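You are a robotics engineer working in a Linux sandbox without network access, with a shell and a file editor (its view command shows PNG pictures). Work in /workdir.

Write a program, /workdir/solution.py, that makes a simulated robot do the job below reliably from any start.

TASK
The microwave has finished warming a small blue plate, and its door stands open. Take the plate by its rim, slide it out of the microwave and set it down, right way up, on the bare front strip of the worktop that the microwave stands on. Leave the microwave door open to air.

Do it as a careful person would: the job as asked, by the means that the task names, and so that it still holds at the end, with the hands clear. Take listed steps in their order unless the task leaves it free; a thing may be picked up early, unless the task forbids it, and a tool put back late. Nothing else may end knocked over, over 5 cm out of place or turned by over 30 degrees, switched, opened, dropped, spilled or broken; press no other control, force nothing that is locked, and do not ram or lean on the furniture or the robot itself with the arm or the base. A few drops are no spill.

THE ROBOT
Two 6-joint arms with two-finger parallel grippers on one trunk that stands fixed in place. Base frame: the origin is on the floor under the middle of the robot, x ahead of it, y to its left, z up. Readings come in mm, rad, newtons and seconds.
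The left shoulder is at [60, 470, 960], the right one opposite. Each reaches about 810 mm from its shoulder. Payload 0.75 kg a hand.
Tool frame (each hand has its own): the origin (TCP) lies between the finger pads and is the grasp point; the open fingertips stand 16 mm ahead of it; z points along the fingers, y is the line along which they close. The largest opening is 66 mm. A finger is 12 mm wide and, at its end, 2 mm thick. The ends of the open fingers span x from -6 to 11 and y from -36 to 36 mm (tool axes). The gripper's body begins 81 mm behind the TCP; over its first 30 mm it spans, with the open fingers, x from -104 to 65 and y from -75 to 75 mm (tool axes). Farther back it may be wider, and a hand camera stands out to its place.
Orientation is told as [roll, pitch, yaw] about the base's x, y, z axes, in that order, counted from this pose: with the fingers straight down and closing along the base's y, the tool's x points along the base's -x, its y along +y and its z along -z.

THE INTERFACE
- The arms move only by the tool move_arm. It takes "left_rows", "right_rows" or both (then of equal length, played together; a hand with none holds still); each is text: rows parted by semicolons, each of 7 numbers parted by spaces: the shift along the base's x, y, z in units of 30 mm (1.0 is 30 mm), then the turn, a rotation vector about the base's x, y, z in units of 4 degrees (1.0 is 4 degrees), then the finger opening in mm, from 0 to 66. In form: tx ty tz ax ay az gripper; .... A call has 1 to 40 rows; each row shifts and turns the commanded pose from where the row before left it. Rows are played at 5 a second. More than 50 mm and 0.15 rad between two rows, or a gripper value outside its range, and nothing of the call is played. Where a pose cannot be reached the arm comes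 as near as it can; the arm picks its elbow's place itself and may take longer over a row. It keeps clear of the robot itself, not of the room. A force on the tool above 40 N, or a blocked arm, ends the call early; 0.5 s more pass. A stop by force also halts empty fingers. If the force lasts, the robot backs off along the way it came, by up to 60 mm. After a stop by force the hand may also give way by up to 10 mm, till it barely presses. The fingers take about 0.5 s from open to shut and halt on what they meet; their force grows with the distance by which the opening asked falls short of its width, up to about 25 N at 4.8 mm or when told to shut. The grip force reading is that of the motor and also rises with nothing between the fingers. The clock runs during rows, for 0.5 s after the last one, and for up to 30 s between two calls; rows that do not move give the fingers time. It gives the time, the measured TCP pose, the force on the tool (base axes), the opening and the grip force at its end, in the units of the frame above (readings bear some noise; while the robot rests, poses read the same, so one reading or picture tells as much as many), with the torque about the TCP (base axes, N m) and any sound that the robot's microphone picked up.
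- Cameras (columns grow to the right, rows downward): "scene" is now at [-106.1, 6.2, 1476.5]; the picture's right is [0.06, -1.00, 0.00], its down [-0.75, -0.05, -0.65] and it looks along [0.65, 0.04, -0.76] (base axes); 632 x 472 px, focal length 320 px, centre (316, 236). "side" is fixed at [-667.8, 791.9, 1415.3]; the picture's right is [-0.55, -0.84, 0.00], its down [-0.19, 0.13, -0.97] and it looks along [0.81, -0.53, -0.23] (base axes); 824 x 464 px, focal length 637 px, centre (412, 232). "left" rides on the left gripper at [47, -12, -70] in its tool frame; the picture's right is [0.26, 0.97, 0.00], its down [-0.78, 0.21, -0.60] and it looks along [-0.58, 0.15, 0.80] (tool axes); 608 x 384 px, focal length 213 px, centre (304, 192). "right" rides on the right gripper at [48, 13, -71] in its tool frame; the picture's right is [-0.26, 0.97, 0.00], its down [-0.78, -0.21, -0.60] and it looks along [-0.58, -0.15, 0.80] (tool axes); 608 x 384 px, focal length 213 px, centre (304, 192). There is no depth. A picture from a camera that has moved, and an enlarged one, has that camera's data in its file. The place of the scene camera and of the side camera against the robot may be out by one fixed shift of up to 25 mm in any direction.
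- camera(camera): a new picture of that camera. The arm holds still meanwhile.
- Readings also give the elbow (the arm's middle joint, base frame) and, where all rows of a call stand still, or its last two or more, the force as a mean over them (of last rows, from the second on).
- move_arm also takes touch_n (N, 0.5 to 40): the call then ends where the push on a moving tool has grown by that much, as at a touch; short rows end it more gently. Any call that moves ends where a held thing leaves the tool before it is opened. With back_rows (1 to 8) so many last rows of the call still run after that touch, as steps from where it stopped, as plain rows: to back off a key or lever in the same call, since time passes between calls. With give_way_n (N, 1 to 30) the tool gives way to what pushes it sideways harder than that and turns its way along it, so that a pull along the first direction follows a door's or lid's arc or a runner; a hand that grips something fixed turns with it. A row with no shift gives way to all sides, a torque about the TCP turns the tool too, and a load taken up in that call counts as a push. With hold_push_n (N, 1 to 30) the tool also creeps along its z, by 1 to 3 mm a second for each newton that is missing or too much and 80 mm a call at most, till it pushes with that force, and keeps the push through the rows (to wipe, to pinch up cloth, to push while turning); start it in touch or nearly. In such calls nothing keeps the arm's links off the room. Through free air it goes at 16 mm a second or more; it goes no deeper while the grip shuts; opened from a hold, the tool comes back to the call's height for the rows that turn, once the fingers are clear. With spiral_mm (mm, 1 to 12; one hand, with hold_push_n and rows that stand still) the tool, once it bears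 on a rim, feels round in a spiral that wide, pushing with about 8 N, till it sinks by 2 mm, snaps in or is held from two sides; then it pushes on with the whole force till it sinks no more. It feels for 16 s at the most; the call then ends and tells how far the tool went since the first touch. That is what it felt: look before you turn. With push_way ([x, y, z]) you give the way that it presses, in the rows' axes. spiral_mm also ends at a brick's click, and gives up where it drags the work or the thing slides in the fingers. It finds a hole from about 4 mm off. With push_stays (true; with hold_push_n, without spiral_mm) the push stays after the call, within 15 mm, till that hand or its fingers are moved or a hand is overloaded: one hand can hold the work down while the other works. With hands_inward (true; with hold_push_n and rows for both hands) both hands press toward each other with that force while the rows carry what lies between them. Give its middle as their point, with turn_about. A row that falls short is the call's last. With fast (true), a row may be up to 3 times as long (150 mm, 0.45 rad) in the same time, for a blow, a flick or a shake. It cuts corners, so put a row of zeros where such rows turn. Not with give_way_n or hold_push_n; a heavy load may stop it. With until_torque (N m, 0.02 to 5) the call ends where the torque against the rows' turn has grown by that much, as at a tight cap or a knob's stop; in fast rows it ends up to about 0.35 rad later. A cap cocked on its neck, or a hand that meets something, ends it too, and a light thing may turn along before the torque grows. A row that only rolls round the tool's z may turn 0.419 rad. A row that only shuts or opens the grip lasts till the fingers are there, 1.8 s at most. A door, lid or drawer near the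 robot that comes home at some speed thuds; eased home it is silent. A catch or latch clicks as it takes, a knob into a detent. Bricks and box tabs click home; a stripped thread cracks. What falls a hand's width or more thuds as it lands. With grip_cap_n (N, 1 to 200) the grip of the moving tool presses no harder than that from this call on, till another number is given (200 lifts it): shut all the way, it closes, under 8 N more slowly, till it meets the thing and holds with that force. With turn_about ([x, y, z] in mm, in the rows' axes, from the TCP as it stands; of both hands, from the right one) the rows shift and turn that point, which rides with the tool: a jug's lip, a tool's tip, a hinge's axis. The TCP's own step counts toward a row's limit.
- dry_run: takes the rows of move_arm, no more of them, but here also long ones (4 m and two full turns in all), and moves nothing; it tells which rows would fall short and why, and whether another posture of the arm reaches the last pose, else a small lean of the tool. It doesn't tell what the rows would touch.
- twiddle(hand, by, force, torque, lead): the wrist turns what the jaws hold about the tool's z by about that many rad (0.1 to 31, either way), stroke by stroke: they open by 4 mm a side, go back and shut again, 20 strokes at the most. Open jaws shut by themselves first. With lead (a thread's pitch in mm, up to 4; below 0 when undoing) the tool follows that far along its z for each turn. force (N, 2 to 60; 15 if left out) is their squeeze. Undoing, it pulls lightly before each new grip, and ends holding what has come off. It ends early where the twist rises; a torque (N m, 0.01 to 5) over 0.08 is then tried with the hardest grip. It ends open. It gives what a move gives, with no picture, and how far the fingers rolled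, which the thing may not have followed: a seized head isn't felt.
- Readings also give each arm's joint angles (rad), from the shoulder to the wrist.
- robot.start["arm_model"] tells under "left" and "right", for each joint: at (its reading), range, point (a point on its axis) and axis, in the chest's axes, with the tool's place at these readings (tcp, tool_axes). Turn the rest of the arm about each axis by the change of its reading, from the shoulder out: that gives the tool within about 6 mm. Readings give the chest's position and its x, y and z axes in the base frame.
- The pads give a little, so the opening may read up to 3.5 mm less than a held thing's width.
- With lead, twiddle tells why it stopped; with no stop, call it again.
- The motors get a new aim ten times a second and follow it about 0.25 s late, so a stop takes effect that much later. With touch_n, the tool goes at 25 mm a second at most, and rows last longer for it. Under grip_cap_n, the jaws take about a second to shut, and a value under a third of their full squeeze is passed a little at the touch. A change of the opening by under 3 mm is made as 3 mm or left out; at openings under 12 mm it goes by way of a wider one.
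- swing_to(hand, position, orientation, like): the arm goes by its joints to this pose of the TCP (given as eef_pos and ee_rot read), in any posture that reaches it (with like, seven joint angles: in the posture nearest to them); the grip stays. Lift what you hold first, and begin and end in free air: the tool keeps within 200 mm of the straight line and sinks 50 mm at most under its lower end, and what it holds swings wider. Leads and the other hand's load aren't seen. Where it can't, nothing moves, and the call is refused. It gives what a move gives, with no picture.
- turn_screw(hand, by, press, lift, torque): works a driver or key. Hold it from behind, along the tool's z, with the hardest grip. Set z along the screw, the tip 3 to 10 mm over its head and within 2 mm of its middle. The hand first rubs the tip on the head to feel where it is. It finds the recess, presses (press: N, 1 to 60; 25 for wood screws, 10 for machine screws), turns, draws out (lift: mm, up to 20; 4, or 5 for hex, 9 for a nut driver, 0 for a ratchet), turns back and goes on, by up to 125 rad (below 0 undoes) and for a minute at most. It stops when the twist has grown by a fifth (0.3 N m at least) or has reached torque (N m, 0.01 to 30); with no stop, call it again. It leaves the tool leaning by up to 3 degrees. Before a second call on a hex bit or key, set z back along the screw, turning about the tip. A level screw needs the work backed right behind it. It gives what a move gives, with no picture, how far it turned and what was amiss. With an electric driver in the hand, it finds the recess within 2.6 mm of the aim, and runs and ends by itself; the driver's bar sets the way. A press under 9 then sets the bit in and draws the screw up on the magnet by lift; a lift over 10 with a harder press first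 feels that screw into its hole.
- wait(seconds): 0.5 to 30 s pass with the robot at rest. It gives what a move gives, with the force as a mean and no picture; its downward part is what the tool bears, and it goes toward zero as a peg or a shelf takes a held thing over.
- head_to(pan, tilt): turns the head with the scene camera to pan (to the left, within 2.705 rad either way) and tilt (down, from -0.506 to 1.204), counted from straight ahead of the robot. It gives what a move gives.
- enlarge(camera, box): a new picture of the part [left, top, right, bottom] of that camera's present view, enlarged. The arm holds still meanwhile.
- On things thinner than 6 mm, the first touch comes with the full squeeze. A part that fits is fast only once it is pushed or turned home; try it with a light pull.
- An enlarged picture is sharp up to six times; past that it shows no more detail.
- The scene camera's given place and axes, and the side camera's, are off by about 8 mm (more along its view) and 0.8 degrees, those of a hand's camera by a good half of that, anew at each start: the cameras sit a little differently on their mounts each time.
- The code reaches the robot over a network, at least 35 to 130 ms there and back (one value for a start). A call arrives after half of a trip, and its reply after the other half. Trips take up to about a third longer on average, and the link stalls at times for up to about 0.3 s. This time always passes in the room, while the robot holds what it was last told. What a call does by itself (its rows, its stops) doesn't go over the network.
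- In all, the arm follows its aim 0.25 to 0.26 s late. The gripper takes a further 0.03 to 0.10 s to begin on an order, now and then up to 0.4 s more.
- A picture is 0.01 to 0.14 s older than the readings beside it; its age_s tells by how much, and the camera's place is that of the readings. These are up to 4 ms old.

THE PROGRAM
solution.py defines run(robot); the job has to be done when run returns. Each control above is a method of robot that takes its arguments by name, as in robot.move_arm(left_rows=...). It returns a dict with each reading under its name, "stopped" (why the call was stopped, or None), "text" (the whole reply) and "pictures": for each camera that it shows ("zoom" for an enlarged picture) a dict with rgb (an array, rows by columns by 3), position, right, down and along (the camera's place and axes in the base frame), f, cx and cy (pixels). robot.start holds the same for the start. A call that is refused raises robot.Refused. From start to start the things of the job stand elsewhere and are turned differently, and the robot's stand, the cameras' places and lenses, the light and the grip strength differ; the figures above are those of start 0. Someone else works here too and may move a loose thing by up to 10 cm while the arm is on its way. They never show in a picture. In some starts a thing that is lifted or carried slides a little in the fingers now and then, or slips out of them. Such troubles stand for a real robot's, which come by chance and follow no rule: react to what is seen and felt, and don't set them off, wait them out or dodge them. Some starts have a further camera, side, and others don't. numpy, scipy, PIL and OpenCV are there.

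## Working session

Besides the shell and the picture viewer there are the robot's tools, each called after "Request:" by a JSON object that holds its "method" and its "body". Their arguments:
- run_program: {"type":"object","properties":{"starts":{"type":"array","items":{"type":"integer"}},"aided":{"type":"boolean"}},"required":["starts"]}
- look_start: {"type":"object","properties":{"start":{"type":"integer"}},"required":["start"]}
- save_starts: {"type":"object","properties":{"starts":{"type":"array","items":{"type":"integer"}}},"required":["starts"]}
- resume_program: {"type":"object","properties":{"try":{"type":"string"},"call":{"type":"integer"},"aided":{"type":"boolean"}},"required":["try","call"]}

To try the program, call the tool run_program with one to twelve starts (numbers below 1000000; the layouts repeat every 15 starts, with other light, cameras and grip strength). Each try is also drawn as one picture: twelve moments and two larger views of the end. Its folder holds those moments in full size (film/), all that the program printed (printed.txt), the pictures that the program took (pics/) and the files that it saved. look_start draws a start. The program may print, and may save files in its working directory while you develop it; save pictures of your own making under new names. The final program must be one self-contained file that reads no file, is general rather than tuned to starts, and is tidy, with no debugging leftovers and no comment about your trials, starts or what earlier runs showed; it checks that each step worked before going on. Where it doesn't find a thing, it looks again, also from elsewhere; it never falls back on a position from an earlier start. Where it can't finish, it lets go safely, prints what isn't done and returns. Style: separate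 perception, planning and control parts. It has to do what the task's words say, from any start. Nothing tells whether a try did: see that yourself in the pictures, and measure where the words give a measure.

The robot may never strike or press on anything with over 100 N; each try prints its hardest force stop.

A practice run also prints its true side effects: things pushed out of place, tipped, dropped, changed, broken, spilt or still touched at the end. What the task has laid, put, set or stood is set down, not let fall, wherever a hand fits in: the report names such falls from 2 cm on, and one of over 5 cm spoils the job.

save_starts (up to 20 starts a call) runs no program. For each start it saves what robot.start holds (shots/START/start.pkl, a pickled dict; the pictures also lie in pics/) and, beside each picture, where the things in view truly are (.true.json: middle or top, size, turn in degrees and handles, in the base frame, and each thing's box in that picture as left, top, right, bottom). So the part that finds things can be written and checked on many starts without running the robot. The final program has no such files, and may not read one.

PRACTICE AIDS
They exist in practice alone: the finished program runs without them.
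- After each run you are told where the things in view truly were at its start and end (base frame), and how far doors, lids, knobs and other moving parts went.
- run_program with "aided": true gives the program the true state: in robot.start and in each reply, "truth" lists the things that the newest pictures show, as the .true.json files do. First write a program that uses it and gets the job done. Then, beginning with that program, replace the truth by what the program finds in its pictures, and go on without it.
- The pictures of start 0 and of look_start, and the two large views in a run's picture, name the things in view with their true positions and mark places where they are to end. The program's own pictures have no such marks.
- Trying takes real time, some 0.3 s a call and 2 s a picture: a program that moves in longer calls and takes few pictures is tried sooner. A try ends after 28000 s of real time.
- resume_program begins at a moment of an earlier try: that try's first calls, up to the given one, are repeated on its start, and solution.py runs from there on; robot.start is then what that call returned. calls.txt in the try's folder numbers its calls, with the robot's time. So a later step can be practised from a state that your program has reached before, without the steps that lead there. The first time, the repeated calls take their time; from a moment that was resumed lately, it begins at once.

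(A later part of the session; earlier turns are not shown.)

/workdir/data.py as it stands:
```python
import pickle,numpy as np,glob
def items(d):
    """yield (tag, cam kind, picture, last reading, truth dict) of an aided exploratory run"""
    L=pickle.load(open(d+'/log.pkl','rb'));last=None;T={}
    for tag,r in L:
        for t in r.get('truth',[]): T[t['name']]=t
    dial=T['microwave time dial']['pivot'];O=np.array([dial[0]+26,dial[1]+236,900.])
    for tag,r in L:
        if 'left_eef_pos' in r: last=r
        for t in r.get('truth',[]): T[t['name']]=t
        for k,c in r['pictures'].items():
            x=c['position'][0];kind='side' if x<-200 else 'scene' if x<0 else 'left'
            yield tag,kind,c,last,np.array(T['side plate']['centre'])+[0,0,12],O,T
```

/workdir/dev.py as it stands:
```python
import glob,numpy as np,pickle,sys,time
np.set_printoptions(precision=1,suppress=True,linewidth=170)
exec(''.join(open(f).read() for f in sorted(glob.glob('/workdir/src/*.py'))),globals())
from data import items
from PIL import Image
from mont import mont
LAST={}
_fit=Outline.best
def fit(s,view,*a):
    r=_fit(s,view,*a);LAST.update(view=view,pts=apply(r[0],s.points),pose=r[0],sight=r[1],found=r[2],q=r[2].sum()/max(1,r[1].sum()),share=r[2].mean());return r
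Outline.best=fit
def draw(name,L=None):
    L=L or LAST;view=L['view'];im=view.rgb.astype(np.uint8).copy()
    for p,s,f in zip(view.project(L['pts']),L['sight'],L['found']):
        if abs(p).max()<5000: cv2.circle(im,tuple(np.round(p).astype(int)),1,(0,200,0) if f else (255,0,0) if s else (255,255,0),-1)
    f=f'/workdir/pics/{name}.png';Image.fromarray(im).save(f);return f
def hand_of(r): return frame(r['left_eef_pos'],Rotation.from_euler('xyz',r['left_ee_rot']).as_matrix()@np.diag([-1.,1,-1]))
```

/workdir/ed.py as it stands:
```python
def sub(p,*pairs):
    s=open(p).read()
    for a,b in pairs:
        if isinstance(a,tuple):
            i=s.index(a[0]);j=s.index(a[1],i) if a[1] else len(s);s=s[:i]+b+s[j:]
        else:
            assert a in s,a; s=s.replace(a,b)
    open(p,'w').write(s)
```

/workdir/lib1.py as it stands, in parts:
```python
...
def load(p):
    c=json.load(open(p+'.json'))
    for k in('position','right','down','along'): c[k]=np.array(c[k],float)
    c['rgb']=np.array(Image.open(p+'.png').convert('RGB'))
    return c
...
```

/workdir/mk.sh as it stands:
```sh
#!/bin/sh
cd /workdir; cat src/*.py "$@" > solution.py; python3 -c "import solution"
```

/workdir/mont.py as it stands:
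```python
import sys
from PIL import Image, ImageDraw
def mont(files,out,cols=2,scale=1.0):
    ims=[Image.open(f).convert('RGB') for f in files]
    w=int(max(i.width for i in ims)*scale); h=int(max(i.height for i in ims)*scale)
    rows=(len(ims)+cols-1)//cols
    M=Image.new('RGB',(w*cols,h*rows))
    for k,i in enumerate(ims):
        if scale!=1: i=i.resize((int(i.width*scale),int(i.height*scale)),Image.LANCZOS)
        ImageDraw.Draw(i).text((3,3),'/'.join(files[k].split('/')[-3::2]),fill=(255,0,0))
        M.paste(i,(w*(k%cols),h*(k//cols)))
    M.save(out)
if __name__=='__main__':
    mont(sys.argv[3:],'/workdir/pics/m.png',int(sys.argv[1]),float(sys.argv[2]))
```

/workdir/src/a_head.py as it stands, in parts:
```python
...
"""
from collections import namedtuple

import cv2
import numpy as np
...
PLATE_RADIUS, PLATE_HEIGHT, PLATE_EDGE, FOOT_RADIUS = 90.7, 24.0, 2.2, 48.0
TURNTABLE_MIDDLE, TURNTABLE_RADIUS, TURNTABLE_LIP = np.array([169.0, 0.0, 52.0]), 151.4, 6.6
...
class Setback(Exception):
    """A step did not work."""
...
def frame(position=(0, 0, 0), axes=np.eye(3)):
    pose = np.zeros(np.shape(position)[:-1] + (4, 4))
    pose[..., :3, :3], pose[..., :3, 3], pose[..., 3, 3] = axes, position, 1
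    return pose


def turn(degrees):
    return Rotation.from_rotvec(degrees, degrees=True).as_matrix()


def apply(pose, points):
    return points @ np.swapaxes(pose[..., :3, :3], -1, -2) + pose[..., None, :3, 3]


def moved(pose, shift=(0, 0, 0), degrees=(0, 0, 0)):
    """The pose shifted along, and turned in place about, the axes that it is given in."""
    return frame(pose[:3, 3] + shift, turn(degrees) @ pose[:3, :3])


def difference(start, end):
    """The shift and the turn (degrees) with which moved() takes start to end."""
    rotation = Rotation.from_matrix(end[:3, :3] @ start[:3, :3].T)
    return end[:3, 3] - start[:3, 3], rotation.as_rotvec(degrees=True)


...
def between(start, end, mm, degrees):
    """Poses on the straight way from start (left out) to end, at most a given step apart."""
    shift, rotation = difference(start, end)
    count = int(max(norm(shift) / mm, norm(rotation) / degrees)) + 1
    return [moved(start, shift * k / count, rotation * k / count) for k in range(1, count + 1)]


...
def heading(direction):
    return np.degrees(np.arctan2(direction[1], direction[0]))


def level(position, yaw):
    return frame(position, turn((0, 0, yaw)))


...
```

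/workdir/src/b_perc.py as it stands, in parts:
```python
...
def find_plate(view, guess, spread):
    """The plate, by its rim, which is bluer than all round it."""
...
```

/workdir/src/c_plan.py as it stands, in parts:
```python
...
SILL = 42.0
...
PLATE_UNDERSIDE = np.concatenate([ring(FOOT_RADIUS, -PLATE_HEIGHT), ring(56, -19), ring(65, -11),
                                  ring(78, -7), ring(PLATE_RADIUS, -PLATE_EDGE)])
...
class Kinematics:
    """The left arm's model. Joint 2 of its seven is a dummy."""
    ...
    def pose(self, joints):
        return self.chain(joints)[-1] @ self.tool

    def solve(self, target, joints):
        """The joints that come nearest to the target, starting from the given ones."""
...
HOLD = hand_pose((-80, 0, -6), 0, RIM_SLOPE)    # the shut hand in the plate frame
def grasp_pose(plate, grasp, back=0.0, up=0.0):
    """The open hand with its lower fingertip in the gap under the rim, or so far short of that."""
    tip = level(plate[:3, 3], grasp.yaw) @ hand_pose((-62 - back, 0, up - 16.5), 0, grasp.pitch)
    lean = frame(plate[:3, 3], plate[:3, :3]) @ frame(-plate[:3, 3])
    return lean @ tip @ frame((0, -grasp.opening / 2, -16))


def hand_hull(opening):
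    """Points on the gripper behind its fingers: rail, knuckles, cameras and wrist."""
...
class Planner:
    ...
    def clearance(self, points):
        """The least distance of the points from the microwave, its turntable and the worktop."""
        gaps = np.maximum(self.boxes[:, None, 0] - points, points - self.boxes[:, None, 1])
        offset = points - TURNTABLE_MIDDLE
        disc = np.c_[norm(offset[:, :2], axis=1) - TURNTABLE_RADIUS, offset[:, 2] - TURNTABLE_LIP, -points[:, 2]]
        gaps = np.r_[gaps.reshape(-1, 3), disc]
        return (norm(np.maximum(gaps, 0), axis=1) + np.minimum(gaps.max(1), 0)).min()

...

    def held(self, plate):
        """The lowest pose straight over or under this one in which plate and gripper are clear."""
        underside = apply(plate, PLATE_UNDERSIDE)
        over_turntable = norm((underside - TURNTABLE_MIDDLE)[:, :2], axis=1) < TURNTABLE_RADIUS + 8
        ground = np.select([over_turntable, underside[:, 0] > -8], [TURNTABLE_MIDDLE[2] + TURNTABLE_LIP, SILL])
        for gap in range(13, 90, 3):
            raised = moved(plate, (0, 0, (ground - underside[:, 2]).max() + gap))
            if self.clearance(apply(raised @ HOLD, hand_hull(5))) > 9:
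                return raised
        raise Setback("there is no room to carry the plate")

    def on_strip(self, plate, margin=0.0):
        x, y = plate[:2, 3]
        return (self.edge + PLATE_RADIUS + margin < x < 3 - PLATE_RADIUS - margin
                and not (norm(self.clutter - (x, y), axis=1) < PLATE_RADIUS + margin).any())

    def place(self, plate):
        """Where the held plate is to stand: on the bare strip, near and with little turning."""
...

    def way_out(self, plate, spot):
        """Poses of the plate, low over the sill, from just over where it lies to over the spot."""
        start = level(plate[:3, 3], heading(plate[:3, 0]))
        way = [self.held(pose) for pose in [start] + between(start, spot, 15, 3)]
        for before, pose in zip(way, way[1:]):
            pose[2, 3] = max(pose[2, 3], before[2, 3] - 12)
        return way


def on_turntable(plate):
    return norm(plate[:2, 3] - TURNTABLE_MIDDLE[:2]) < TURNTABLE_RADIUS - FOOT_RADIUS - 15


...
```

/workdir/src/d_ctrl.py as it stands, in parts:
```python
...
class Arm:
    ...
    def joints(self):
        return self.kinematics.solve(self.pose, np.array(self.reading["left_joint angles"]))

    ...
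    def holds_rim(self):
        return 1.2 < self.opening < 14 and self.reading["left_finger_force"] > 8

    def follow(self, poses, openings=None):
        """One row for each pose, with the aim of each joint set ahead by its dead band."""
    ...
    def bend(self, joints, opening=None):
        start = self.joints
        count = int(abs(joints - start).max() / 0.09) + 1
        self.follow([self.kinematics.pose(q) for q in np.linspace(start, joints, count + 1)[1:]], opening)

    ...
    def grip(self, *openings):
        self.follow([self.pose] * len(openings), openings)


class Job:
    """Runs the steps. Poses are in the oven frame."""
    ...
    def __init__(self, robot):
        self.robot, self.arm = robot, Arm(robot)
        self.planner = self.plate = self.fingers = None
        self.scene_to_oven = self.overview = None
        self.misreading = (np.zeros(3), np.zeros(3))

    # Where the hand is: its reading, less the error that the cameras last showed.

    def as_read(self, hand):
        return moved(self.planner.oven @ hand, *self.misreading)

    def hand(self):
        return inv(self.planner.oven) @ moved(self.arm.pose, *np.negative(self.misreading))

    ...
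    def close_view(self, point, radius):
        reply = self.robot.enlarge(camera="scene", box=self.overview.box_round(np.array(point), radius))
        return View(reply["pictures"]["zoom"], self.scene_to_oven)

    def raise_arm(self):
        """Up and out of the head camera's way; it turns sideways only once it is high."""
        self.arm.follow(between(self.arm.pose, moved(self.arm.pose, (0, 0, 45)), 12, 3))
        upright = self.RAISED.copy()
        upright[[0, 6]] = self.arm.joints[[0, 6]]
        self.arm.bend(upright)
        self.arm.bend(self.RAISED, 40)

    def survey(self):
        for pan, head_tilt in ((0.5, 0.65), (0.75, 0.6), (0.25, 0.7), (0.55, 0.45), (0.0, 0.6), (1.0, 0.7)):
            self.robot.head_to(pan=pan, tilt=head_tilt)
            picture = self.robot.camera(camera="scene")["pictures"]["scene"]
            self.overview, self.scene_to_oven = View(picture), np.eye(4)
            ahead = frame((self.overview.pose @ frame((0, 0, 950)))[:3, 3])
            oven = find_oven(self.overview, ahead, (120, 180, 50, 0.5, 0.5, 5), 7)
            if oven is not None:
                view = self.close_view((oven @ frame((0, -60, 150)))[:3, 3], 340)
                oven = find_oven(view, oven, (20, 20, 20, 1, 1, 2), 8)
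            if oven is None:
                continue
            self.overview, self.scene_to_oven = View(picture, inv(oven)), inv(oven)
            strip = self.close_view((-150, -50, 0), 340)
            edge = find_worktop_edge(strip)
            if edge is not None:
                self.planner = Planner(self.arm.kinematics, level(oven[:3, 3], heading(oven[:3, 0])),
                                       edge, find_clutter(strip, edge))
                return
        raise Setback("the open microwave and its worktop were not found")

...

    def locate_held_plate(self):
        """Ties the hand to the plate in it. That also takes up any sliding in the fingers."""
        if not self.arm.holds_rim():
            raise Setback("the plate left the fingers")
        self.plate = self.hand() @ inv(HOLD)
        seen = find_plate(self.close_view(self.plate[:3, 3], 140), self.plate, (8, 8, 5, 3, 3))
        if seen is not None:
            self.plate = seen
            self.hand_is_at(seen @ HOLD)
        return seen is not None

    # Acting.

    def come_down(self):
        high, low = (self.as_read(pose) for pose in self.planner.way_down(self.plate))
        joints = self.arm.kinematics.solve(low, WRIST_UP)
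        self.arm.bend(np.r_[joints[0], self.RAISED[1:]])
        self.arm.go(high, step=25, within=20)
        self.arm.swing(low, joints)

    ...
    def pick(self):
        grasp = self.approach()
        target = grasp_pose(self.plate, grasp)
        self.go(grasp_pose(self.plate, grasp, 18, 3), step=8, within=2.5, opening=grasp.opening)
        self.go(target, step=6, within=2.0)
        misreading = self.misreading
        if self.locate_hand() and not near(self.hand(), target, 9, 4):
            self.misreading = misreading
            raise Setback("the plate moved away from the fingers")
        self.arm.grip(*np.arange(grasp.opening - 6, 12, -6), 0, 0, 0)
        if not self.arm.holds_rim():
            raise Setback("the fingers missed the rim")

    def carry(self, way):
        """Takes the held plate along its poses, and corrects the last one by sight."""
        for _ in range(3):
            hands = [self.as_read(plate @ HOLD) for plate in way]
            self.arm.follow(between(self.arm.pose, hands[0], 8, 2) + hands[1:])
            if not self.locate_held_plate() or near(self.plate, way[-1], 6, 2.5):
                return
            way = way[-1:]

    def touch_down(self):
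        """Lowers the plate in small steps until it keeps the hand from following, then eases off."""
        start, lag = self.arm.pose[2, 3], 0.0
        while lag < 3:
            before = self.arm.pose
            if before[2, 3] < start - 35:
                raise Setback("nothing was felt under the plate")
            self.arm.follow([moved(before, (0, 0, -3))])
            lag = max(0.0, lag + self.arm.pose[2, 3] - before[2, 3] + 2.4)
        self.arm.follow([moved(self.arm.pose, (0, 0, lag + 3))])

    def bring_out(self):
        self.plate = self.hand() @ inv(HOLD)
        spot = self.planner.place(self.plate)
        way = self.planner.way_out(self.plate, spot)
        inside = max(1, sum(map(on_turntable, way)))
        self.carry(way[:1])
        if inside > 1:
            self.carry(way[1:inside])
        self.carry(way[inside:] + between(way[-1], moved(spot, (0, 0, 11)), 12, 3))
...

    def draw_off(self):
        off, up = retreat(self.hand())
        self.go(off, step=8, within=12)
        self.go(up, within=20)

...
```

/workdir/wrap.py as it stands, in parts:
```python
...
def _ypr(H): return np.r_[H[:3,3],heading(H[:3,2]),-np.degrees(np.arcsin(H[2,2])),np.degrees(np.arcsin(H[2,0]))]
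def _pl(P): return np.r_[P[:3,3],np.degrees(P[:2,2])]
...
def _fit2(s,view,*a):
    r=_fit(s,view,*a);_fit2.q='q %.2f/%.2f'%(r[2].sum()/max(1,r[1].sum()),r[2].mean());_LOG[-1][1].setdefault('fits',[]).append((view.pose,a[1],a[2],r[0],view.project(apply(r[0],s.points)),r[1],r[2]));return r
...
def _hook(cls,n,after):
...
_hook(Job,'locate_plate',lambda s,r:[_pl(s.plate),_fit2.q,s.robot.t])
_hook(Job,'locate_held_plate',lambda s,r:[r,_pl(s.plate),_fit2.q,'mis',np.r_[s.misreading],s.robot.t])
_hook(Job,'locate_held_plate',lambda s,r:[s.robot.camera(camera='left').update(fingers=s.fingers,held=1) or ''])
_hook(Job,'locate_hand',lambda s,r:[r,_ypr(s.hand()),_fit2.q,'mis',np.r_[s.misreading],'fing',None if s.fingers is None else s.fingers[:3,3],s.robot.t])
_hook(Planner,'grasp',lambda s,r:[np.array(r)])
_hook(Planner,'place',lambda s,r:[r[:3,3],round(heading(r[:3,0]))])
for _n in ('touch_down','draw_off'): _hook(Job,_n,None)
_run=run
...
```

```bash
cd /workdir && cat > t2.py <<'E'
exec(open('dev.py').read())
np.set_printoptions(precision=2)
for d in sorted(glob.glob('shots/*/start.pkl'),key=lambda p:int(p.split('/')[1])):
    r=pickle.load(open(d,'rb'));K=Kinematics(r);H=hand_of(r);q=np.array(r['left_joint angles'])
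    rise=max(1260-H[2,3],20);out=H[:3,3]-K.shoulder;ax=np.cross(out,(0,0,1));ax/=norm(ax)
    Q=[];E=0
    for p in between(H,moved(H,(0,0,rise),ax*0.2*rise),12,3):
        q=K.solve(p,q);Q.append(q);E=max(E,norm(difference(K.pose(q),p)[0]))
    Q=np.array(Q);print(d.split('/')[1],round(Q[:,5].max(),2),round(Q[:,3].min(),2),round(E,1),end=' | ')
print(K.pose(Job.RAISED)[:3,3])
E
python3 t2.py
cat > x13.py <<'E'
def do(self):
    a=self.arm
    for d in (-a.pose[:3,2],(0,0,1),(-0.7,0,0.7),(0.7,0,0.7),(0,0.7,0.7)):
        try:
            a.follow(between(a.pose,moved(a.pose,np.array(d)*45),5,3));break
        except Setback: pass
Job.do=do
E
./mk.sh x13.py wrap.py
```

```text
0 2.14 1.01 0.0 | 1 2.04 0.2 3.2 | 2 2.15 1.0 0.0 | 3 2.16 1.0 0.0 | 4 2.15 1.0 0.0 | 5 2.01 0.22 0.0 | 6 1.78 1.34 0.0 | 7 2.05 1.09 0.0 | 8 1.88 0.79 0.0 | 9 1.81 1.06 0.0 | 11 2.04 0.2 3.1 | 12 1.9 1.29 0.0 | 13 1.52 1.39 0.0 | 14 2.15 1.01 0.0 | 21 1.78 1.15 0.0 | 24 1.76 1.09 0.0 | 28 2.04 0.2 3.0 | 36 1.78 1.33 0.0 | 39 1.8 1.05 0.0 | 40 1.8 1.04 0.0 | 42 1.91 1.29 0.0 | 43 2.13 0.2 10.0 | 51 2.08 0.2 5.8 | 54 1.81 1.07 0.0 | 55 2.15 0.2 11.4 | 57 2.2 0.2 13.3 | 58 1.77 1.34 0.0 | 70 2.13 0.2 10.7 | 73 1.77 1.34 0.0 | 88 2.03 0.2 0.3 | [ 246.07  498.17 1294.24]
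```

Request:
{"method": "run_program", "body": {"starts": [13], "aided": true}}

```text
start 13: the program ran to its end; ended at 5 s after 3 calls; force stops 2, the hardest at 40 N; side effects: none; picture: runs/018_start13/film.png
truly, at the start (base frame, mm): side plate middle [729.0, 416.0, 964.0], turned -175.0 degrees; left worktop top [480.0, -600.0, 900.0], turned -90.0 degrees; microwave door middle [347.0, 601.0, 1051.0], turned to 99.7 degrees (shut 0.0, open 100.0); soda maker head middle [449.0, -280.0, 1221.0], slid to 0.5 (shut 0.0, open 78.0); soda bottle middle [440.0, -280.0, 1010.0], turned -90.0 degrees; soda maker middle [490.0, -280.0, 1085.0], turned -90.0 degrees; slice of bread middle [459.0, -75.0, 921.0]; bread board middle [460.0, -75.0, 907.0], turned -90.0 degrees; soda maker gas button middle [552.0, -280.0, 1273.0], slid to -0.0 (shut 0.0, open 3.0); sponge middle [450.0, 700.0, 916.0]; milk jug middle [470.0, -470.0, 950.0], turned -90.0 degrees; toaster browning dial middle [622.0, -110.0, 938.0], turned to 100.0 degrees (shut 0.0, open 250.0); toaster cancel button middle [625.0, -50.0, 938.0], slid to -0.0 (shut 0.0, open 2.0); microwave time dial middle [523.0, 152.0, 1057.0], turned to 0.0 degrees (shut 0.0, open 330.0); microwave start button middle [532.0, 130.0, 949.0], slid to -0.0 (shut 0.0, open 2.0)
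truly, at the end (base frame, mm): side plate middle [729.0, 416.0, 964.0], turned -175.0 degrees; left worktop top [480.0, -600.0, 900.0], turned -90.0 degrees; microwave door middle [347.0, 600.0, 1051.0], turned to 99.7 degrees (shut 0.0, open 100.0); soda maker head middle [449.0, -280.0, 1221.0], slid to 0.5 (shut 0.0, open 78.0); soda bottle middle [440.0, -280.0, 1010.0], turned -90.0 degrees; soda maker middle [490.0, -280.0, 1085.0], turned -90.0 degrees; slice of bread middle [459.0, -75.0, 921.0]; bread board middle [460.0, -75.0, 907.0], turned -90.0 degrees; soda maker gas button middle [552.0, -280.0, 1273.0], slid to -0.0 (shut 0.0, open 3.0); milk jug middle [470.0, -470.0, 950.0], turned -90.0 degrees; sponge middle [450.0, 700.0, 916.0]; toaster browning dial middle [622.0, -110.0, 938.0], turned to 100.0 degrees (shut 0.0, open 250.0); toaster cancel button middle [625.0, -50.0, 938.0], slid to -0.0 (shut 0.0, open 2.0); microwave time dial middle [523.0, 152.0, 1057.0], turned to 0.0 degrees (shut 0.0, open 330.0); microwave start button middle [532.0, 130.0, 949.0], slid to -0.0 (shut 0.0, open 2.0)
truly, parts that move: microwave door turns from 0 (shut) to 100 (open) degrees: 99.7 at the start, 99 to 99.7 on the way, 99.7 at the end; soda maker head slides from 0 (shut) to 78 (open) mm: 0.5 at the start, 0.5 to 0.5 on the way, 0.5 at the end; soda maker gas button slides from 0 (shut) to 3 (open) mm: -0 at the start, -0 to -0 on the way, -0 at the end; toaster browning dial turns from 0 (shut) to 250 (open) degrees: 100 at the start, 100 to 100 on the way, 100 at the end; toaster cancel button slides from 0 (shut) to 2 (open) mm: -0 at the start, -0 to -0 on the way, -0 at the end; microwave time dial turns from 0 (shut) to 330 (open) degrees: 0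 at the start, 0 to 0 on the way, 0 at the end; microwave start button slides from 0 (shut) to 2 (open) mm: -0 at the start, -0 to -0 on the way, -0 at the end
```

```bash
cd /workdir && cut -c1-185 runs/017_start13/trace.txt
```

```text
cut: runs/017_start13/trace.txt: No such file or directory
```

```bash
cd /workdir && cut -c1-185 runs/018_start13/trace.txt; python3 mont.py 3 0.8 runs/016_start8/pics/0{38,45,55}_left.png runs/016_start6/pics/0{36,42,48}_left.png 2>&1 | tail -1; ls runs/016_start6/pics | grep left.png | tr '\n' ' '
```

```text
   0 __init__ None
1 move 10 [ 378.9  545.  1198.6   -7.3   63.6  -23.6] F [2 3 2] g 65.1 0 q [0.21, 1.55] stopped in row 3 (left hand): the force on the tool passed its limit at 40 N (the readings are fr
2 move 10 [ 380.5  544.  1200.3  -10.9   65.3  -23.1] F [ 6  3 16] g 65.1 0 q [0.22, 1.6] stopped in row 5 (left hand): the force on the tool passed its limit at 40 N (the readings are 
3 move 9 [ 349.6  545.1 1231.5   -9.2   65.2  -22.9] F [  2  -2 -11] g 65.7 0 q [0.23, 1.72]  stops so far: 2, the hardest at 40 N TRUE [169.  28.  76.] 0
cpu 0.0
FileNotFoundError: [Errno 2] No such file or directory: 'runs/016_start6/pics/042_left.png'
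000_left.png 014_left.png 019_left.png 024_left.png 028_left.png 033_left.png 036_left.png 039_left.png 043_left.png 047_left.png 050_left.png 053_left.png 
```

```bash
cd /workdir && python3 mont.py 3 0.8 runs/016_start8/pics/0{38,45,52}_left.png runs/016_start6/pics/0{36,43,53}_left.png
```

```text
(no output)
```

View /workdir/pics/m.png

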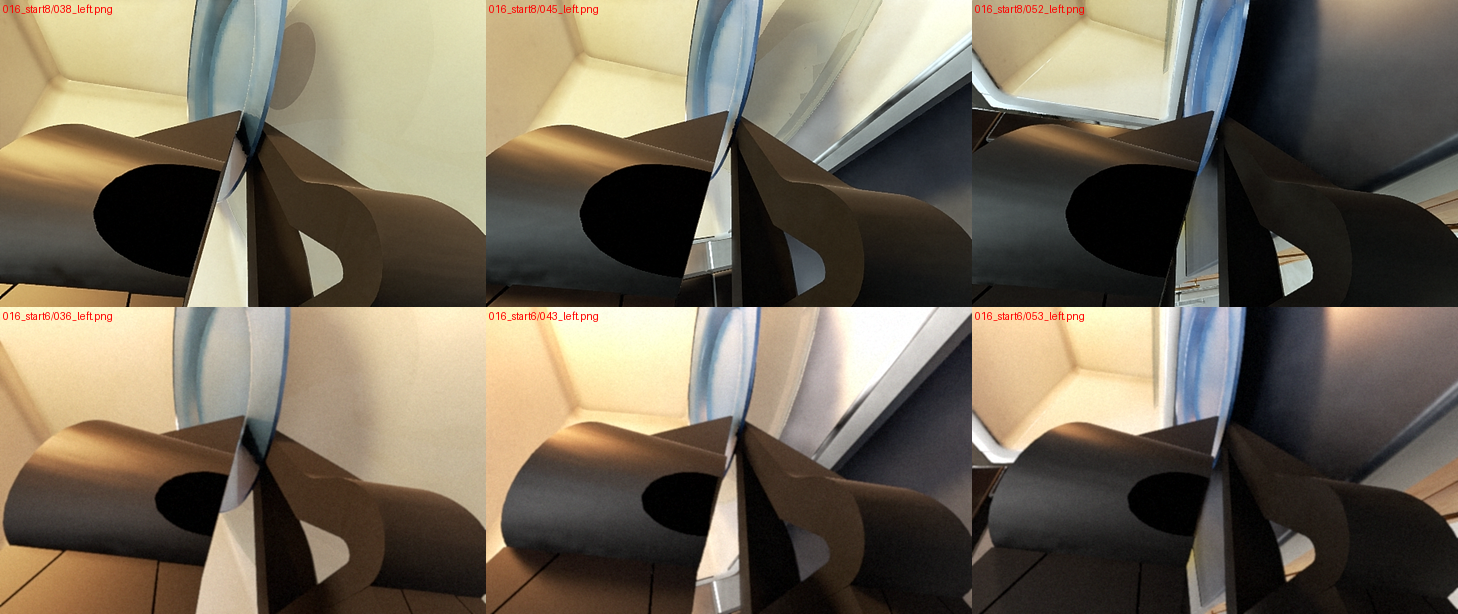

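```bash
cd /workdir && python3 - <<'E'
from ed import sub
sub('src/c_plan.py',("-62 - back","-65 - back"),
(("    def held(self","    def on_strip"),'''    def held(self, plate, hold):
        """The lowest pose over this level one with plate and gripper clear. Where there is room the
        far side is raised, so that a plate that sags in the fingers still does not drag."""
        for gap, lean in product(range(13, 90, 3), (8, 4, 0)):
            leaning = plate @ frame(axes=turn((0, -lean, 0)))
            raised = moved(leaning, (0, 0, gap - gap_under(leaning, reach=8)))
            if self.clearance(apply(raised @ hold, hand_hull(5))) > 10:
                return raised
        raise Setback("there is no room to carry the plate")

'''),
(("    def way_out(self","def on_turntable"),'''    def way_out(self, plate, spot, hold):
        """Poses of the plate, low over the sill, from over where it is to just over the spot."""
        start = level(plate[:3, 3], heading(plate[:3, 0]))
        way = [self.held(pose, hold) for pose in [start] + between(start, spot, 15, 3)]
        for before, pose in zip(way, way[1:]):
            pose[2, 3] = max(pose[2, 3], before[2, 3] - 12)
        return way + [moved(spot, (0, 0, 14))]


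def gap_under(plate, reach=0.0):
    """How far the plate is above turntable, sill or worktop, these taken wider by reach."""
    underside = apply(plate, PLATE_UNDERSIDE)
    over_turntable = norm((underside - TURNTABLE_MIDDLE)[:, :2], axis=1) < TURNTABLE_RADIUS + reach
    ground = np.select([over_turntable, underside[:, 0] > -reach], [TURNTABLE_MIDDLE[2] + TURNTABLE_LIP, SILL])
    return (underside[:, 2] - ground).min()


'''))
sub('src/a_head.py',("from collections import namedtuple\n","from collections import namedtuple\nfrom itertools import product\n"))
sub('src/d_ctrl.py',
("        self.misreading = (np.zeros(3), np.zeros(3))\n","        self.misreading = (np.zeros(3), np.zeros(3))\n        self.hold = HOLD\n"),
(("    def raise_arm","    def survey"),'''    def free_hand(self):
        """Lifts the hand above the door, which it may straddle or touch. If it catches, the lift is
        tried aslant. The hand leans and draws in as far as wrist and elbow need."""
        for slant in ((0, 0), (-40, 0), (0, -30), (30, 0), (0, 30), (-30, -30)):
            start = self.arm.pose
            outward = (start[:3, 3] - self.arm.kinematics.shoulder) * (1, 1, 0)
            reach, rise = norm(outward), max(1255 - start[2, 3], 35)
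            shift = (*slant, rise) - outward / reach * max(reach - 400, 0)
            lean = np.cross(outward / reach, (0, 0, 8 + 0.15 * rise))
            try:
                return self.arm.follow(between(start, moved(start, shift, lean), rise / 9, 4))
            except Setback as setback:
                print(f"Setback: {setback}")
        raise Setback("the hand is caught where it started")

    def raise_arm(self):
        """Up and out of the head camera's way; it turns sideways only once it is high."""
        self.free_hand()
        upright = self.RAISED.copy()
        upright[[0, 6]] = self.arm.joints[[0, 6]]
        self.arm.bend(upright)
        self.arm.bend(self.RAISED, 40)

'''),
(("    def locate_held_plate","    # Acting"),'''    def locate_held_plate(self):
        """Finds how the plate now sits in the fingers."""
        if not self.arm.holds_rim():
            raise Setback("the plate left the fingers")
        self.plate = self.hand() @ inv(self.hold)
        seen = find_plate(self.close_view(self.plate[:3, 3], 140), self.plate, (10, 8, 8, 3, 5))
        if seen is not None:
            self.plate, self.hold = seen, inv(seen) @ self.hand()
        return seen is not None

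'''),
('''            raise Setback("the fingers missed the rim")
''','''            raise Setback("the fingers missed the rim")
        self.plate, self.hold = self.hand() @ inv(HOLD), HOLD
'''),
(("    def carry(self","    def draw_off"),'''    def carry(self, way):
        hands = [self.arm.pose]
        for plate in way:
            hands += between(hands[-1], self.as_read(plate @ self.hold), 20, 3)
        self.arm.follow(hands[1:])
        return self.locate_held_plate()

    def set_down(self, ground, doubt):
        """Lowers the plate in small steps until it holds the hand back, then eases off and opens."""
        seen_gap = self.hand()[2, 3] - (ground + PLATE_HEIGHT + self.hold[2, 3])
        lowest, lag = self.arm.pose[2, 3] - seen_gap - doubt, 0.0
        while lag < 3 and self.arm.pose[2, 3] > lowest:
            before = self.arm.pose
            self.arm.follow([moved(before, (0, 0, -3))])
            lag = max(0.0, lag + self.arm.pose[2, 3] - before[2, 3] + 2.4)
        self.arm.follow([moved(self.arm.pose, (0, 0, lag + 3))])
        self.arm.grip(15, 15, 15)

    def bring_out(self):
        spot = self.planner.place(self.plate)
        self.carry(self.planner.way_out(self.plate, spot, self.hold)[:1])
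        inside = list(filter(on_turntable, self.planner.way_out(self.plate, spot, self.hold)))
        if inside:
            self.carry(inside)
        seen = self.carry(self.planner.way_out(self.plate, spot, self.hold))
        self.set_down(0, 1 if seen else 15)

'''))
sub('wrap.py',("_hook(Job,'locate_held_plate',lambda s,r:[s.robot.camera(camera='left').update(fingers=s.fingers,held=1) or ''])\n",""),
("[r,_pl(s.plate),_fit2.q,'mis',np.r_[s.misreading],s.robot.t]","[r,_pl(s.plate),_fit2.q,'hold',_ypr(s.hold),s.robot.t]"),("'touch_down'","'set_down'"))
E
./mk.sh wrap.py
```

```text
(no output)
```

Request:
{"method": "run_program", "body": {"starts": [6,8,11,13,14,58], "aided": true}}

```text
start 6: the program ran to its end; ended at 57 s after 45 calls; force stops 0; side effects: none; picture: runs/019_start6/film.png
truly, at the start (base frame, mm): side plate middle [768.0, 373.0, 964.0], turned -61.0 degrees; left worktop top [530.0, -600.0, 900.0], turned -90.0 degrees; microwave door middle [398.0, 601.0, 1051.0], turned to 100.0 degrees (shut 0.0, open 100.0); soda maker head middle [499.0, -204.0, 1221.0], slid to 0.6 (shut 0.0, open 78.0); soda bottle middle [490.0, -204.0, 1010.0], turned -90.0 degrees; soda maker middle [540.0, -204.0, 1085.0], turned -90.0 degrees; soda maker gas button middle [602.0, -204.0, 1273.0], slid to -0.0 (shut 0.0, open 3.0); sponge middle [500.0, 700.0, 916.0]; slice of bread middle [509.0, 1.0, 921.0]; bread board middle [510.0, 1.0, 907.0], turned -90.0 degrees; milk jug middle [520.0, -470.0, 950.0], turned -90.0 degrees; microwave time dial middle [573.0, 151.0, 1057.0], turned to 0.0 degrees (shut 0.0, open 330.0)
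truly, at the end (base frame, mm): side plate middle [494.0, 379.0, 912.0], turned -59.0 degrees; soda maker head middle [499.0, -204.0, 1221.0], slid to 0.6 (shut 0.0, open 78.0); soda bottle middle [490.0, -204.0, 1010.0], turned -90.0 degrees; microwave door middle [398.0, 601.0, 1051.0], turned to 100.0 degrees (shut 0.0, open 100.0); microwave stop button middle [582.0, 173.0, 949.0], slid to -0.0 (shut 0.0, open 2.0); microwave time dial middle [573.0, 151.0, 1057.0], turned to 0.0 degrees (shut 0.0, open 330.0); soda maker middle [540.0, -204.0, 1085.0], turned -90.0 degrees; microwave start button middle [582.0, 129.0, 949.0], slid to -0.0 (shut 0.0, open 2.0); soda maker gas button middle [602.0, -204.0, 1273.0], slid to -0.0 (shut 0.0, open 3.0); china cupboard drawer middle [610.0, 267.0, 761.0], slid to 0.0 (shut 0.0, open 414.0); sponge middle [500.0, 700.0, 916.0]; slice of bread middle [509.0, 1.0, 921.0]; bread board middle [510.0, 1.0, 907.0], turned -90.0 degrees; microwave turntable middle [779.0, 387.0, 948.0], turned to 0.0 degrees (shut 0.0, open 90.0); milk jug middle [520.0, -470.0, 950.0], turned -90.0 degrees
truly, parts that move: microwave door turns from 0 (shut) to 100 (open) degrees: 100 at the start, 100 to 100 on the way, 100 at the end; soda maker head slides from 0 (shut) to 78 (open) mm: 0.6 at the start, 0.6 to 0.6 on the way, 0.6 at the end; soda maker gas button slides from 0 (shut) to 3 (open) mm: -0 at the start, -0 to -0 on the way, -0 at the end; microwave time dial turns from 0 (shut) to 330 (open) degrees: 0 at the start, 0 to 0 on the way, 0 at the end; microwave stop button slides from 0 (shut) to 2 (open) mm: -0 at the start, -0 to -0 on the way, -0 at the end; microwave start button slides from 0 (shut) to 2 (open) mm: -0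 at the start, -0 to -0 on the way, -0 at the end; microwave turntable turns from 0 (shut) to 90 (open) degrees: 0 at the start, 0 to 0 on the way, 0 at the end; china cupboard drawer slides from 0 (shut) to 414 (open) mm: 0 at the start, 0 to 0 on the way, 0 at the end

start 8: the program ran to its end; ended at 62 s after 48 calls; force stops 0; side effects: none; picture: runs/019_start8/film.png
truly, at the start (base frame, mm): side plate middle [769.0, 502.0, 964.0], turned -82.0 degrees; left worktop top [530.0, -500.0, 900.0], turned -90.0 degrees; soda maker head middle [527.0, -140.0, 1221.0], slid to 0.5 (shut 0.0, open 78.0); soda bottle middle [518.0, -140.0, 1010.0], turned -90.0 degrees; microwave time dial middle [573.0, 251.0, 1057.0], turned to 0.0 degrees (shut 0.0, open 330.0); slice of bread middle [537.0, 65.0, 921.0]; bread board middle [538.0, 65.0, 907.0], turned -90.0 degrees; soda maker middle [568.0, -140.0, 1085.0], turned -90.0 degrees; microwave start button middle [582.0, 229.0, 949.0], slid to -0.0 (shut 0.0, open 2.0); microwave stop button middle [582.0, 273.0, 949.0], slid to -0.0 (shut 0.0, open 2.0); milk jug middle [520.0, -370.0, 950.0], turned -90.0 degrees; soda maker gas button middle [630.0, -140.0, 1273.0], slid to -0.0 (shut 0.0, open 3.0)
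truly, at the end (base frame, mm): side plate middle [506.0, 509.0, 912.0], turned -86.0 degrees; left worktop top [530.0, -500.0, 900.0], turned -90.0 degrees; microwave door middle [398.0, 701.0, 1051.0], turned to 100.0 degrees (shut 0.0, open 100.0); soda maker head middle [527.0, -140.0, 1221.0], slid to 0.5 (shut 0.0, open 78.0); soda bottle middle [518.0, -140.0, 1010.0], turned -90.0 degrees; microwave stop button middle [582.0, 273.0, 949.0], slid to -0.0 (shut 0.0, open 2.0); microwave time dial middle [573.0, 251.0, 1057.0], turned to 0.0 degrees (shut 0.0, open 330.0); microwave start button middle [582.0, 229.0, 949.0], slid to -0.0 (shut 0.0, open 2.0); china cupboard drawer middle [610.0, 367.0, 761.0], slid to 0.0 (shut 0.0, open 414.0); sponge middle [500.0, 800.0, 916.0]; soda maker middle [568.0, -140.0, 1085.0], turned -90.0 degrees; milk jug middle [520.0, -370.0, 950.0], turned -90.0 degrees; slice of bread middle [537.0, 65.0, 921.0]; soda maker gas button middle [630.0, -140.0, 1273.0], slid to -0.0 (shut 0.0, open 3.0); microwave turntable middle [779.0, 487.0, 948.0], turned to -0.0 degrees (shut 0.0, open 90.0); bread board middle [538.0, 65.0, 907.0], turned -90.0 degrees
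truly, parts that move: soda maker head slides from 0 (shut) to 78 (open) mm: 0.5 at the start, 0.5 to 0.5 on the way, 0.5 at the end; microwave time dial turns from 0 (shut) to 330 (open) degrees: 0 at the start, 0 to 0 on the way, 0 at the end; microwave start button slides from 0 (shut) to 2 (open) mm: -0 at the start, -0 to -0 on the way, -0 at the end; microwave stop button slides from 0 (shut) to 2 (open) mm: -0 at the start, -0 to -0 on the way, -0 at the end; soda maker gas button slides from 0 (shut) to 3 (open) mm: -0 at the start, -0 to -0 on the way, -0 at the end; microwave door turns from 0 (shut) to 100 (open) degrees: 100 at the start, 100 to 100 on the way, 100 at the end; microwave turntable turns from 0 (shut) to 90 (open) degrees: -0 at the start, -0 to -0 on the way, -0 at the end; china cupboard drawer slides from 0 (shut) to 414 (open) mm: 0 at the start, 0 to 0 on the way, 0 at the end

start 11: the program ran to its end; ended at 59 s after 47 calls; force stops 0; side effects: none; picture: runs/019_start11/film.png
truly, at the start (base frame, mm): side plate middle [675.0, 394.0, 964.0], turned -27.0 degrees; left worktop top [430.0, -600.0, 900.0], turned -90.0 degrees; soda maker head middle [399.0, -314.0, 1221.0], slid to 0.6 (shut 0.0, open 78.0); microwave time dial middle [473.0, 151.0, 1057.0], turned to 0.0 degrees (shut 0.0, open 330.0); soda bottle middle [390.0, -314.0, 1010.0], turned -90.0 degrees; soda maker middle [440.0, -314.0, 1085.0], turned -90.0 degrees; soda maker gas button middle [502.0, -314.0, 1273.0], slid to -0.0 (shut 0.0, open 3.0); microwave start button middle [482.0, 129.0, 949.0], slid to -0.0 (shut 0.0, open 2.0); slice of bread middle [409.0, -109.0, 921.0]; microwave stop button middle [482.0, 173.0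, 949.0], slid to -0.0 (shut 0.0, open 2.0); bread board middle [410.0, -109.0, 907.0], turned -90.0 degrees; toaster browning dial middle [571.0, -144.0, 938.0], turned to 100.0 degrees (shut 0.0, open 250.0); milk jug middle [420.0, -470.0, 950.0], turned -90.0 degrees; toaster cancel button middle [575.0, -84.0, 938.0], slid to -0.0 (shut 0.0, open 2.0); toaster lever middle [681.0, -114.0, 1026.0], slid to -0.0 (shut 0.0, open 76.0)
truly, at the end (base frame, mm): side plate middle [402.0, 390.0, 912.0], turned -18.0 degrees; left worktop top [430.0, -600.0, 900.0], turned -90.0 degrees; soda maker head middle [399.0, -314.0, 1221.0], slid to 0.6 (shut 0.0, open 78.0); soda bottle middle [390.0, -314.0, 1010.0], turned -90.0 degrees; soda maker middle [440.0, -314.0, 1085.0], turned -90.0 degrees; microwave door middle [298.0, 602.0, 1051.0], turned to 100.0 degrees (shut 0.0, open 100.0); soda maker gas button middle [502.0, -314.0, 1273.0], slid to -0.0 (shut 0.0, open 3.0); microwave stop button middle [482.0, 173.0, 949.0], slid to -0.0 (shut 0.0, open 2.0); slice of bread middle [409.0, -109.0, 921.0]; bread board middle [410.0, -109.0, 907.0], turned -90.0 degrees; microwave time dial middle [473.0, 151.0, 1057.0], turned to 0.0 degrees (shut 0.0, open 330.0); microwave start button middle [482.0, 129.0, 949.0], slid to -0.0 (shut 0.0, open 2.0); china cupboard drawer middle [510.0, 267.0, 761.0], slid to 0.0 (shut 0.0, open 414.0); toaster browning dial middle [571.0, -144.0, 938.0], turned to 100.0 degrees (shut 0.0, open 250.0); milk jug middle [420.0, -470.0, 950.0], turned -90.0 degrees; toaster cancel button middle [575.0, -84.0, 938.0], slid to -0.0 (shut 0.0, open 2.0)
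truly, parts that move: soda maker head slides from 0 (shut) to 78 (open) mm: 0.6 at the start, 0.6 to 0.6 on the way, 0.6 at the end; microwave time dial turns from 0 (shut) to 330 (open) degrees: 0 at the start, 0 to 0 on the way, 0 at the end; soda maker gas button slides from 0 (shut) to 3 (open) mm: -0 at the start, -0 to -0 on the way, -0 at the end; microwave start button slides from 0 (shut) to 2 (open) mm: -0 at the start, -0 to -0 on the way, -0 at the end; microwave stop button slides from 0 (shut) to 2 (open) mm: -0 at the start, -0 to -0 on the way, -0 at the end; toaster browning dial turns from 0 (shut) to 250 (open) degrees: 100 at the start, 100 to 100 on the way, 100 at the end; toaster cancel button slides from 0 (shut) to 2 (open) mm: -0 at the start, -0 to -0 on the way, -0 at the end; toaster lever slides from 0 (shut) to 76 (open) mm: -0 at the start, -0 to -0 on the way, -0 at the end

start 13: the program ran to its end; ended at 65 s after 47 calls; force stops 1, the hardest at 40 N; side effects: none; picture: runs/019_start13/film.png
truly, at the start (base frame, mm): side plate middle [729.0, 416.0, 964.0], turned -175.0 degrees; left worktop top [480.0, -600.0, 900.0], turned -90.0 degrees; microwave door middle [347.0, 601.0, 1051.0], turned to 99.7 degrees (shut 0.0, open 100.0); soda maker head middle [449.0, -280.0, 1221.0], slid to 0.5 (shut 0.0, open 78.0); soda bottle middle [440.0, -280.0, 1010.0], turned -90.0 degrees; soda maker middle [490.0, -280.0, 1085.0], turned -90.0 degrees; slice of bread middle [459.0, -75.0, 921.0]; bread board middle [460.0, -75.0, 907.0], turned -90.0 degrees; soda maker gas button middle [552.0, -280.0, 1273.0], slid to -0.0 (shut 0.0, open 3.0); sponge middle [450.0, 700.0, 916.0]; milk jug middle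 [470.0, -470.0, 950.0], turned -90.0 degrees; toaster browning dial middle [622.0, -110.0, 938.0], turned to 100.0 degrees (shut 0.0, open 250.0); toaster cancel button middle [625.0, -50.0, 938.0], slid to -0.0 (shut 0.0, open 2.0); microwave time dial middle [523.0, 152.0, 1057.0], turned to 0.0 degrees (shut 0.0, open 330.0); microwave start button middle [532.0, 130.0, 949.0], slid to -0.0 (shut 0.0, open 2.0)
truly, at the end (base frame, mm): side plate middle [440.0, 408.0, 912.0], turned -169.0 degrees; left worktop top [480.0, -600.0, 900.0], turned -90.0 degrees; soda maker head middle [449.0, -280.0, 1221.0], slid to 0.5 (shut 0.0, open 78.0); soda bottle middle [440.0, -280.0, 1010.0], turned -90.0 degrees; microwave door middle [347.0, 601.0, 1051.0], turned to 99.8 degrees (shut 0.0, open 100.0); soda maker middle [490.0, -280.0, 1085.0], turned -90.0 degrees; microwave stop button middle [532.0, 174.0, 949.0], slid to -0.0 (shut 0.0, open 2.0); slice of bread middle [459.0, -75.0, 921.0]; microwave time dial middle [523.0, 152.0, 1057.0], turned to 0.0 degrees (shut 0.0, open 330.0); bread board middle [460.0, -75.0, 907.0], turned -90.0 degrees; microwave start button middle [532.0, 130.0, 949.0], slid to -0.0 (shut 0.0, open 2.0); soda maker gas button middle [552.0, -280.0, 1273.0], slid to -0.0 (shut 0.0, open 3.0); china cupboard drawer middle [560.0, 267.0, 761.0], slid to 0.0 (shut 0.0, open 414.0); sponge middle [450.0, 700.0, 916.0]; milk jug middle [470.0, -470.0, 950.0], turned -90.0 degrees; toaster browning dial middle [622.0, -110.0, 938.0], turned to 100.0 degrees (shut 0.0, open 250.0)
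truly, parts that move: microwave door turns from 0 (shut) to 100 (open) degrees: 99.7 at the start, 99.2 to 99.8 on the way, 99.8 at the end; soda maker head slides from 0 (shut) to 78 (open) mm: 0.5 at the start, 0.5 to 0.5 on the way, 0.5 at the end; soda maker gas button slides from 0 (shut) to 3 (open) mm: -0 at the start, -0 to -0 on the way, -0 at the end; toaster browning dial turns from 0 (shut) to 250 (open) degrees: 100 at the start, 100 to 100 on the way, 100 at the end; toaster cancel button slides from 0 (shut) to 2 (open) mm: -0 at the start, -0 to -0 on the way, -0 at the end; microwave time dial turns from 0 (shut) to 330 (open) degrees: 0 at the start, 0 to 0 on the way, 0 at the end; microwave start button slides from 0 (shut) to 2 (open) mm: -0 at the start, -0 to -0 on the way, -0 at the end; microwave stop button slides from 0 (shut) to 2 (open) mm: -0 at the start, -0 to -0 on the way, -0 at the end
Setback: the arm was stopped: stopped in row 10 (left hand): the arm was blocked (hand on something outside); the commanded pose is now the measured one
Setback: the arm was stopped: stopped in row 8 (left hand): the force on the tool passed its limit at 40 N (the readings are from after the stop); the commanded pose is now the measured one

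start 14: the program ran to its end; ended at 59 s after 46 calls; force stops 0; side effects: none; picture: runs/019_start14/film.png
truly, at the start (base frame, mm): side plate middle [711.0, 472.0, 964.0], turned 174.0 degrees; left worktop top [480.0, -550.0, 900.0], turned -90.0 degrees; microwave door middle [348.0, 651.0, 1051.0], turned to 100.0 degrees (shut 0.0, open 100.0); soda maker head middle [480.0, -190.0, 1221.0], slid to 0.5 (shut 0.0, open 78.0); soda bottle middle [471.0, -190.0, 1010.0], turned -90.0 degrees; soda maker middle [521.0, -190.0, 1085.0], turned -90.0 degrees; slice of bread middle [490.0, 15.0, 921.0]; bread board middle [491.0, 15.0, 907.0], turned -90.0 degrees; soda maker gas button middle [583.0, -190.0, 1273.0], slid to -0.0 (shut 0.0, open 3.0); sponge middle [450.0, 750.0, 916.0]; milk jug middle [470.0, -420.0, 950.0], turned -90.0 degrees; microwave time dial middle [523.0, 201.0, 1057.0], turned to 0.0 degrees (shut 0.0, open 330.0); microwave start button middle [532.0, 179.0, 949.0], slid to -0.0 (shut 0.0, open 2.0); toaster browning dial middle [653.0, -20.0, 938.0], turned to 100.0 degrees (shut 0.0, open 250.0)
truly, at the end (base frame, mm): side plate middle [455.0, 424.0, 912.0], turned -178.0 degrees; left worktop top [480.0, -550.0, 900.0], turned -90.0 degrees; soda maker head middle [480.0, -190.0, 1221.0], slid to 0.5 (shut 0.0, open 78.0); soda bottle middle [471.0, -190.0, 1010.0], turned -90.0 degrees; microwave stop button middle [532.0, 223.0, 949.0], slid to -0.0 (shut 0.0, open 2.0); microwave time dial middle [523.0, 201.0, 1057.0], turned to 0.0 degrees (shut 0.0, open 330.0); microwave start button middle [532.0, 179.0, 949.0], slid to -0.0 (shut 0.0, open 2.0); microwave door middle [348.0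, 651.0, 1051.0], turned to 100.0 degrees (shut 0.0, open 100.0); china cupboard drawer middle [560.0, 317.0, 761.0], slid to 0.0 (shut 0.0, open 414.0); soda maker middle [521.0, -190.0, 1085.0], turned -90.0 degrees; slice of bread middle [490.0, 15.0, 921.0]; bread board middle [491.0, 15.0, 907.0], turned -90.0 degrees; soda maker gas button middle [583.0, -190.0, 1273.0], slid to -0.0 (shut 0.0, open 3.0); milk jug middle [470.0, -420.0, 950.0], turned -90.0 degrees; sponge middle [450.0, 750.0, 916.0]; microwave turntable middle [729.0, 437.0, 948.0], turned to 0.0 degrees (shut 0.0, open 90.0)
truly, parts that move: microwave door turns from 0 (shut) to 100 (open) degrees: 100 at the start, 100 to 100 on the way, 100 at the end; soda maker head slides from 0 (shut) to 78 (open) mm: 0.5 at the start, 0.5 to 0.5 on the way, 0.5 at the end; soda maker gas button slides from 0 (shut) to 3 (open) mm: -0 at the start, -0 to -0 on the way, -0 at the end; microwave time dial turns from 0 (shut) to 330 (open) degrees: 0 at the start, 0 to 0 on the way, 0 at the end; microwave start button slides from 0 (shut) to 2 (open) mm: -0 at the start, -0 to -0 on the way, -0 at the end; toaster browning dial turns from 0 (shut) to 250 (open) degrees: 100 at the start, 100 to 100 on the way, 100 at the end; microwave stop button slides from 0 (shut) to 2 (open) mm: -0 at the start, -0 to -0 on the way, -0 at the end; microwave turntable turns from 0 (shut) to 90 (open) degrees: 0 at the start, 0 to 0 on the way, 0 at the end

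start 58: the program ran to its end; ended at 64 s after 50 calls; force stops 0; side effects: none; picture: runs/019_start58/film.png
truly, at the start (base frame, mm): side plate middle [729.0, 416.0, 964.0], turned -175.0 degrees; left worktop top [480.0, -600.0, 900.0], turned -90.0 degrees; microwave door middle [348.0, 602.0, 1051.0], turned to 100.0 degrees (shut 0.0, open 100.0); soda maker head middle [449.0, -280.0, 1221.0], slid to 0.9 (shut 0.0, open 78.0); soda bottle middle [440.0, -280.0, 1010.0], turned -90.0 degrees; soda maker middle [490.0, -280.0, 1085.0], turned -90.0 degrees; slice of bread middle [459.0, -75.0, 921.0]; sponge middle [450.0, 700.0, 916.0]; bread board middle [460.0, -75.0, 907.0], turned -90.0 degrees; soda maker gas button middle [552.0, -280.0, 1273.0], slid to -0.0 (shut 0.0, open 3.0); toaster browning dial middle [622.0, -110.0, 938.0], turned to 100.0 degrees (shut 0.0, open 250.0); milk jug middle [470.0, -470.0, 950.0], turned -90.0 degrees; microwave time dial middle [523.0, 152.0, 1057.0], turned to 0.0 degrees (shut 0.0, open 330.0); microwave start button middle [532.0, 130.0, 949.0], slid to -0.0 (shut 0.0, open 2.0); toaster lever middle [731.0, -80.0, 1026.0], slid to -0.0 (shut 0.0, open 76.0); microwave stop button middle [532.0, 174.0, 949.0], slid to -0.0 (shut 0.0, open 2.0)
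truly, at the end (base frame, mm): side plate middle [447.0, 370.0, 912.0], turned -176.0 degrees; left worktop top [480.0, -600.0, 900.0], turned -90.0 degrees; soda maker head middle [449.0, -280.0, 1221.0], slid to 0.9 (shut 0.0, open 78.0); soda bottle middle [440.0, -280.0, 1010.0], turned -90.0 degrees; microwave door middle [348.0, 602.0, 1051.0], turned to 100.0 degrees (shut 0.0, open 100.0); soda maker middle [490.0, -280.0, 1085.0], turned -90.0 degrees; slice of bread middle [459.0, -75.0, 921.0]; microwave stop button middle [532.0, 174.0, 949.0], slid to -0.0 (shut 0.0, open 2.0); bread board middle [460.0, -75.0, 907.0], turned -90.0 degrees; microwave time dial middle [523.0, 152.0, 1057.0], turned to 0.0 degrees (shut 0.0, open 330.0); soda maker gas button middle [552.0, -280.0, 1273.0], slid to -0.0 (shut 0.0, open 3.0); microwave start button middle [532.0, 130.0, 949.0], slid to -0.0 (shut 0.0, open 2.0); china cupboard drawer middle [560.0, 267.0, 761.0], slid to 0.0 (shut 0.0, open 414.0); sponge middle [450.0, 700.0, 916.0]; toaster browning dial middle [622.0, -110.0, 938.0], turned to 100.0 degrees (shut 0.0, open 250.0); milk jug middle [470.0, -470.0, 950.0], turned -90.0 degrees
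truly, parts that move: microwave door turns from 0 (shut) to 100 (open) degrees: 100 at the start, 100 to 100 on the way, 100 at the end; soda maker head slides from 0 (shut) to 78 (open) mm: 0.9 at the start, 0.9 to 0.9 on the way, 0.9 at the end; soda maker gas button slides from 0 (shut) to 3 (open) mm: -0 at the start, -0 to -0 on the way, -0 at the end; toaster browning dial turns from 0 (shut) to 250 (open) degrees: 100 at the start, 100 to 100 on the way, 100 at the end; microwave time dial turns from 0 (shut) to 330 (open) degrees: 0 at the start, 0 to 0 on the way, 0 at the end; microwave start button slides from 0 (shut) to 2 (open) mm: -0 at the start, -0 to -0 on the way, -0 at the end; toaster lever slides from 0 (shut) to 76 (open) mm: -0 at the start, -0 to -0 on the way, -0 at the end; microwave stop button slides from 0 (shut) to 2 (open) mm: -0 at the start, -0 to -0 on the way, -0 at the end
```

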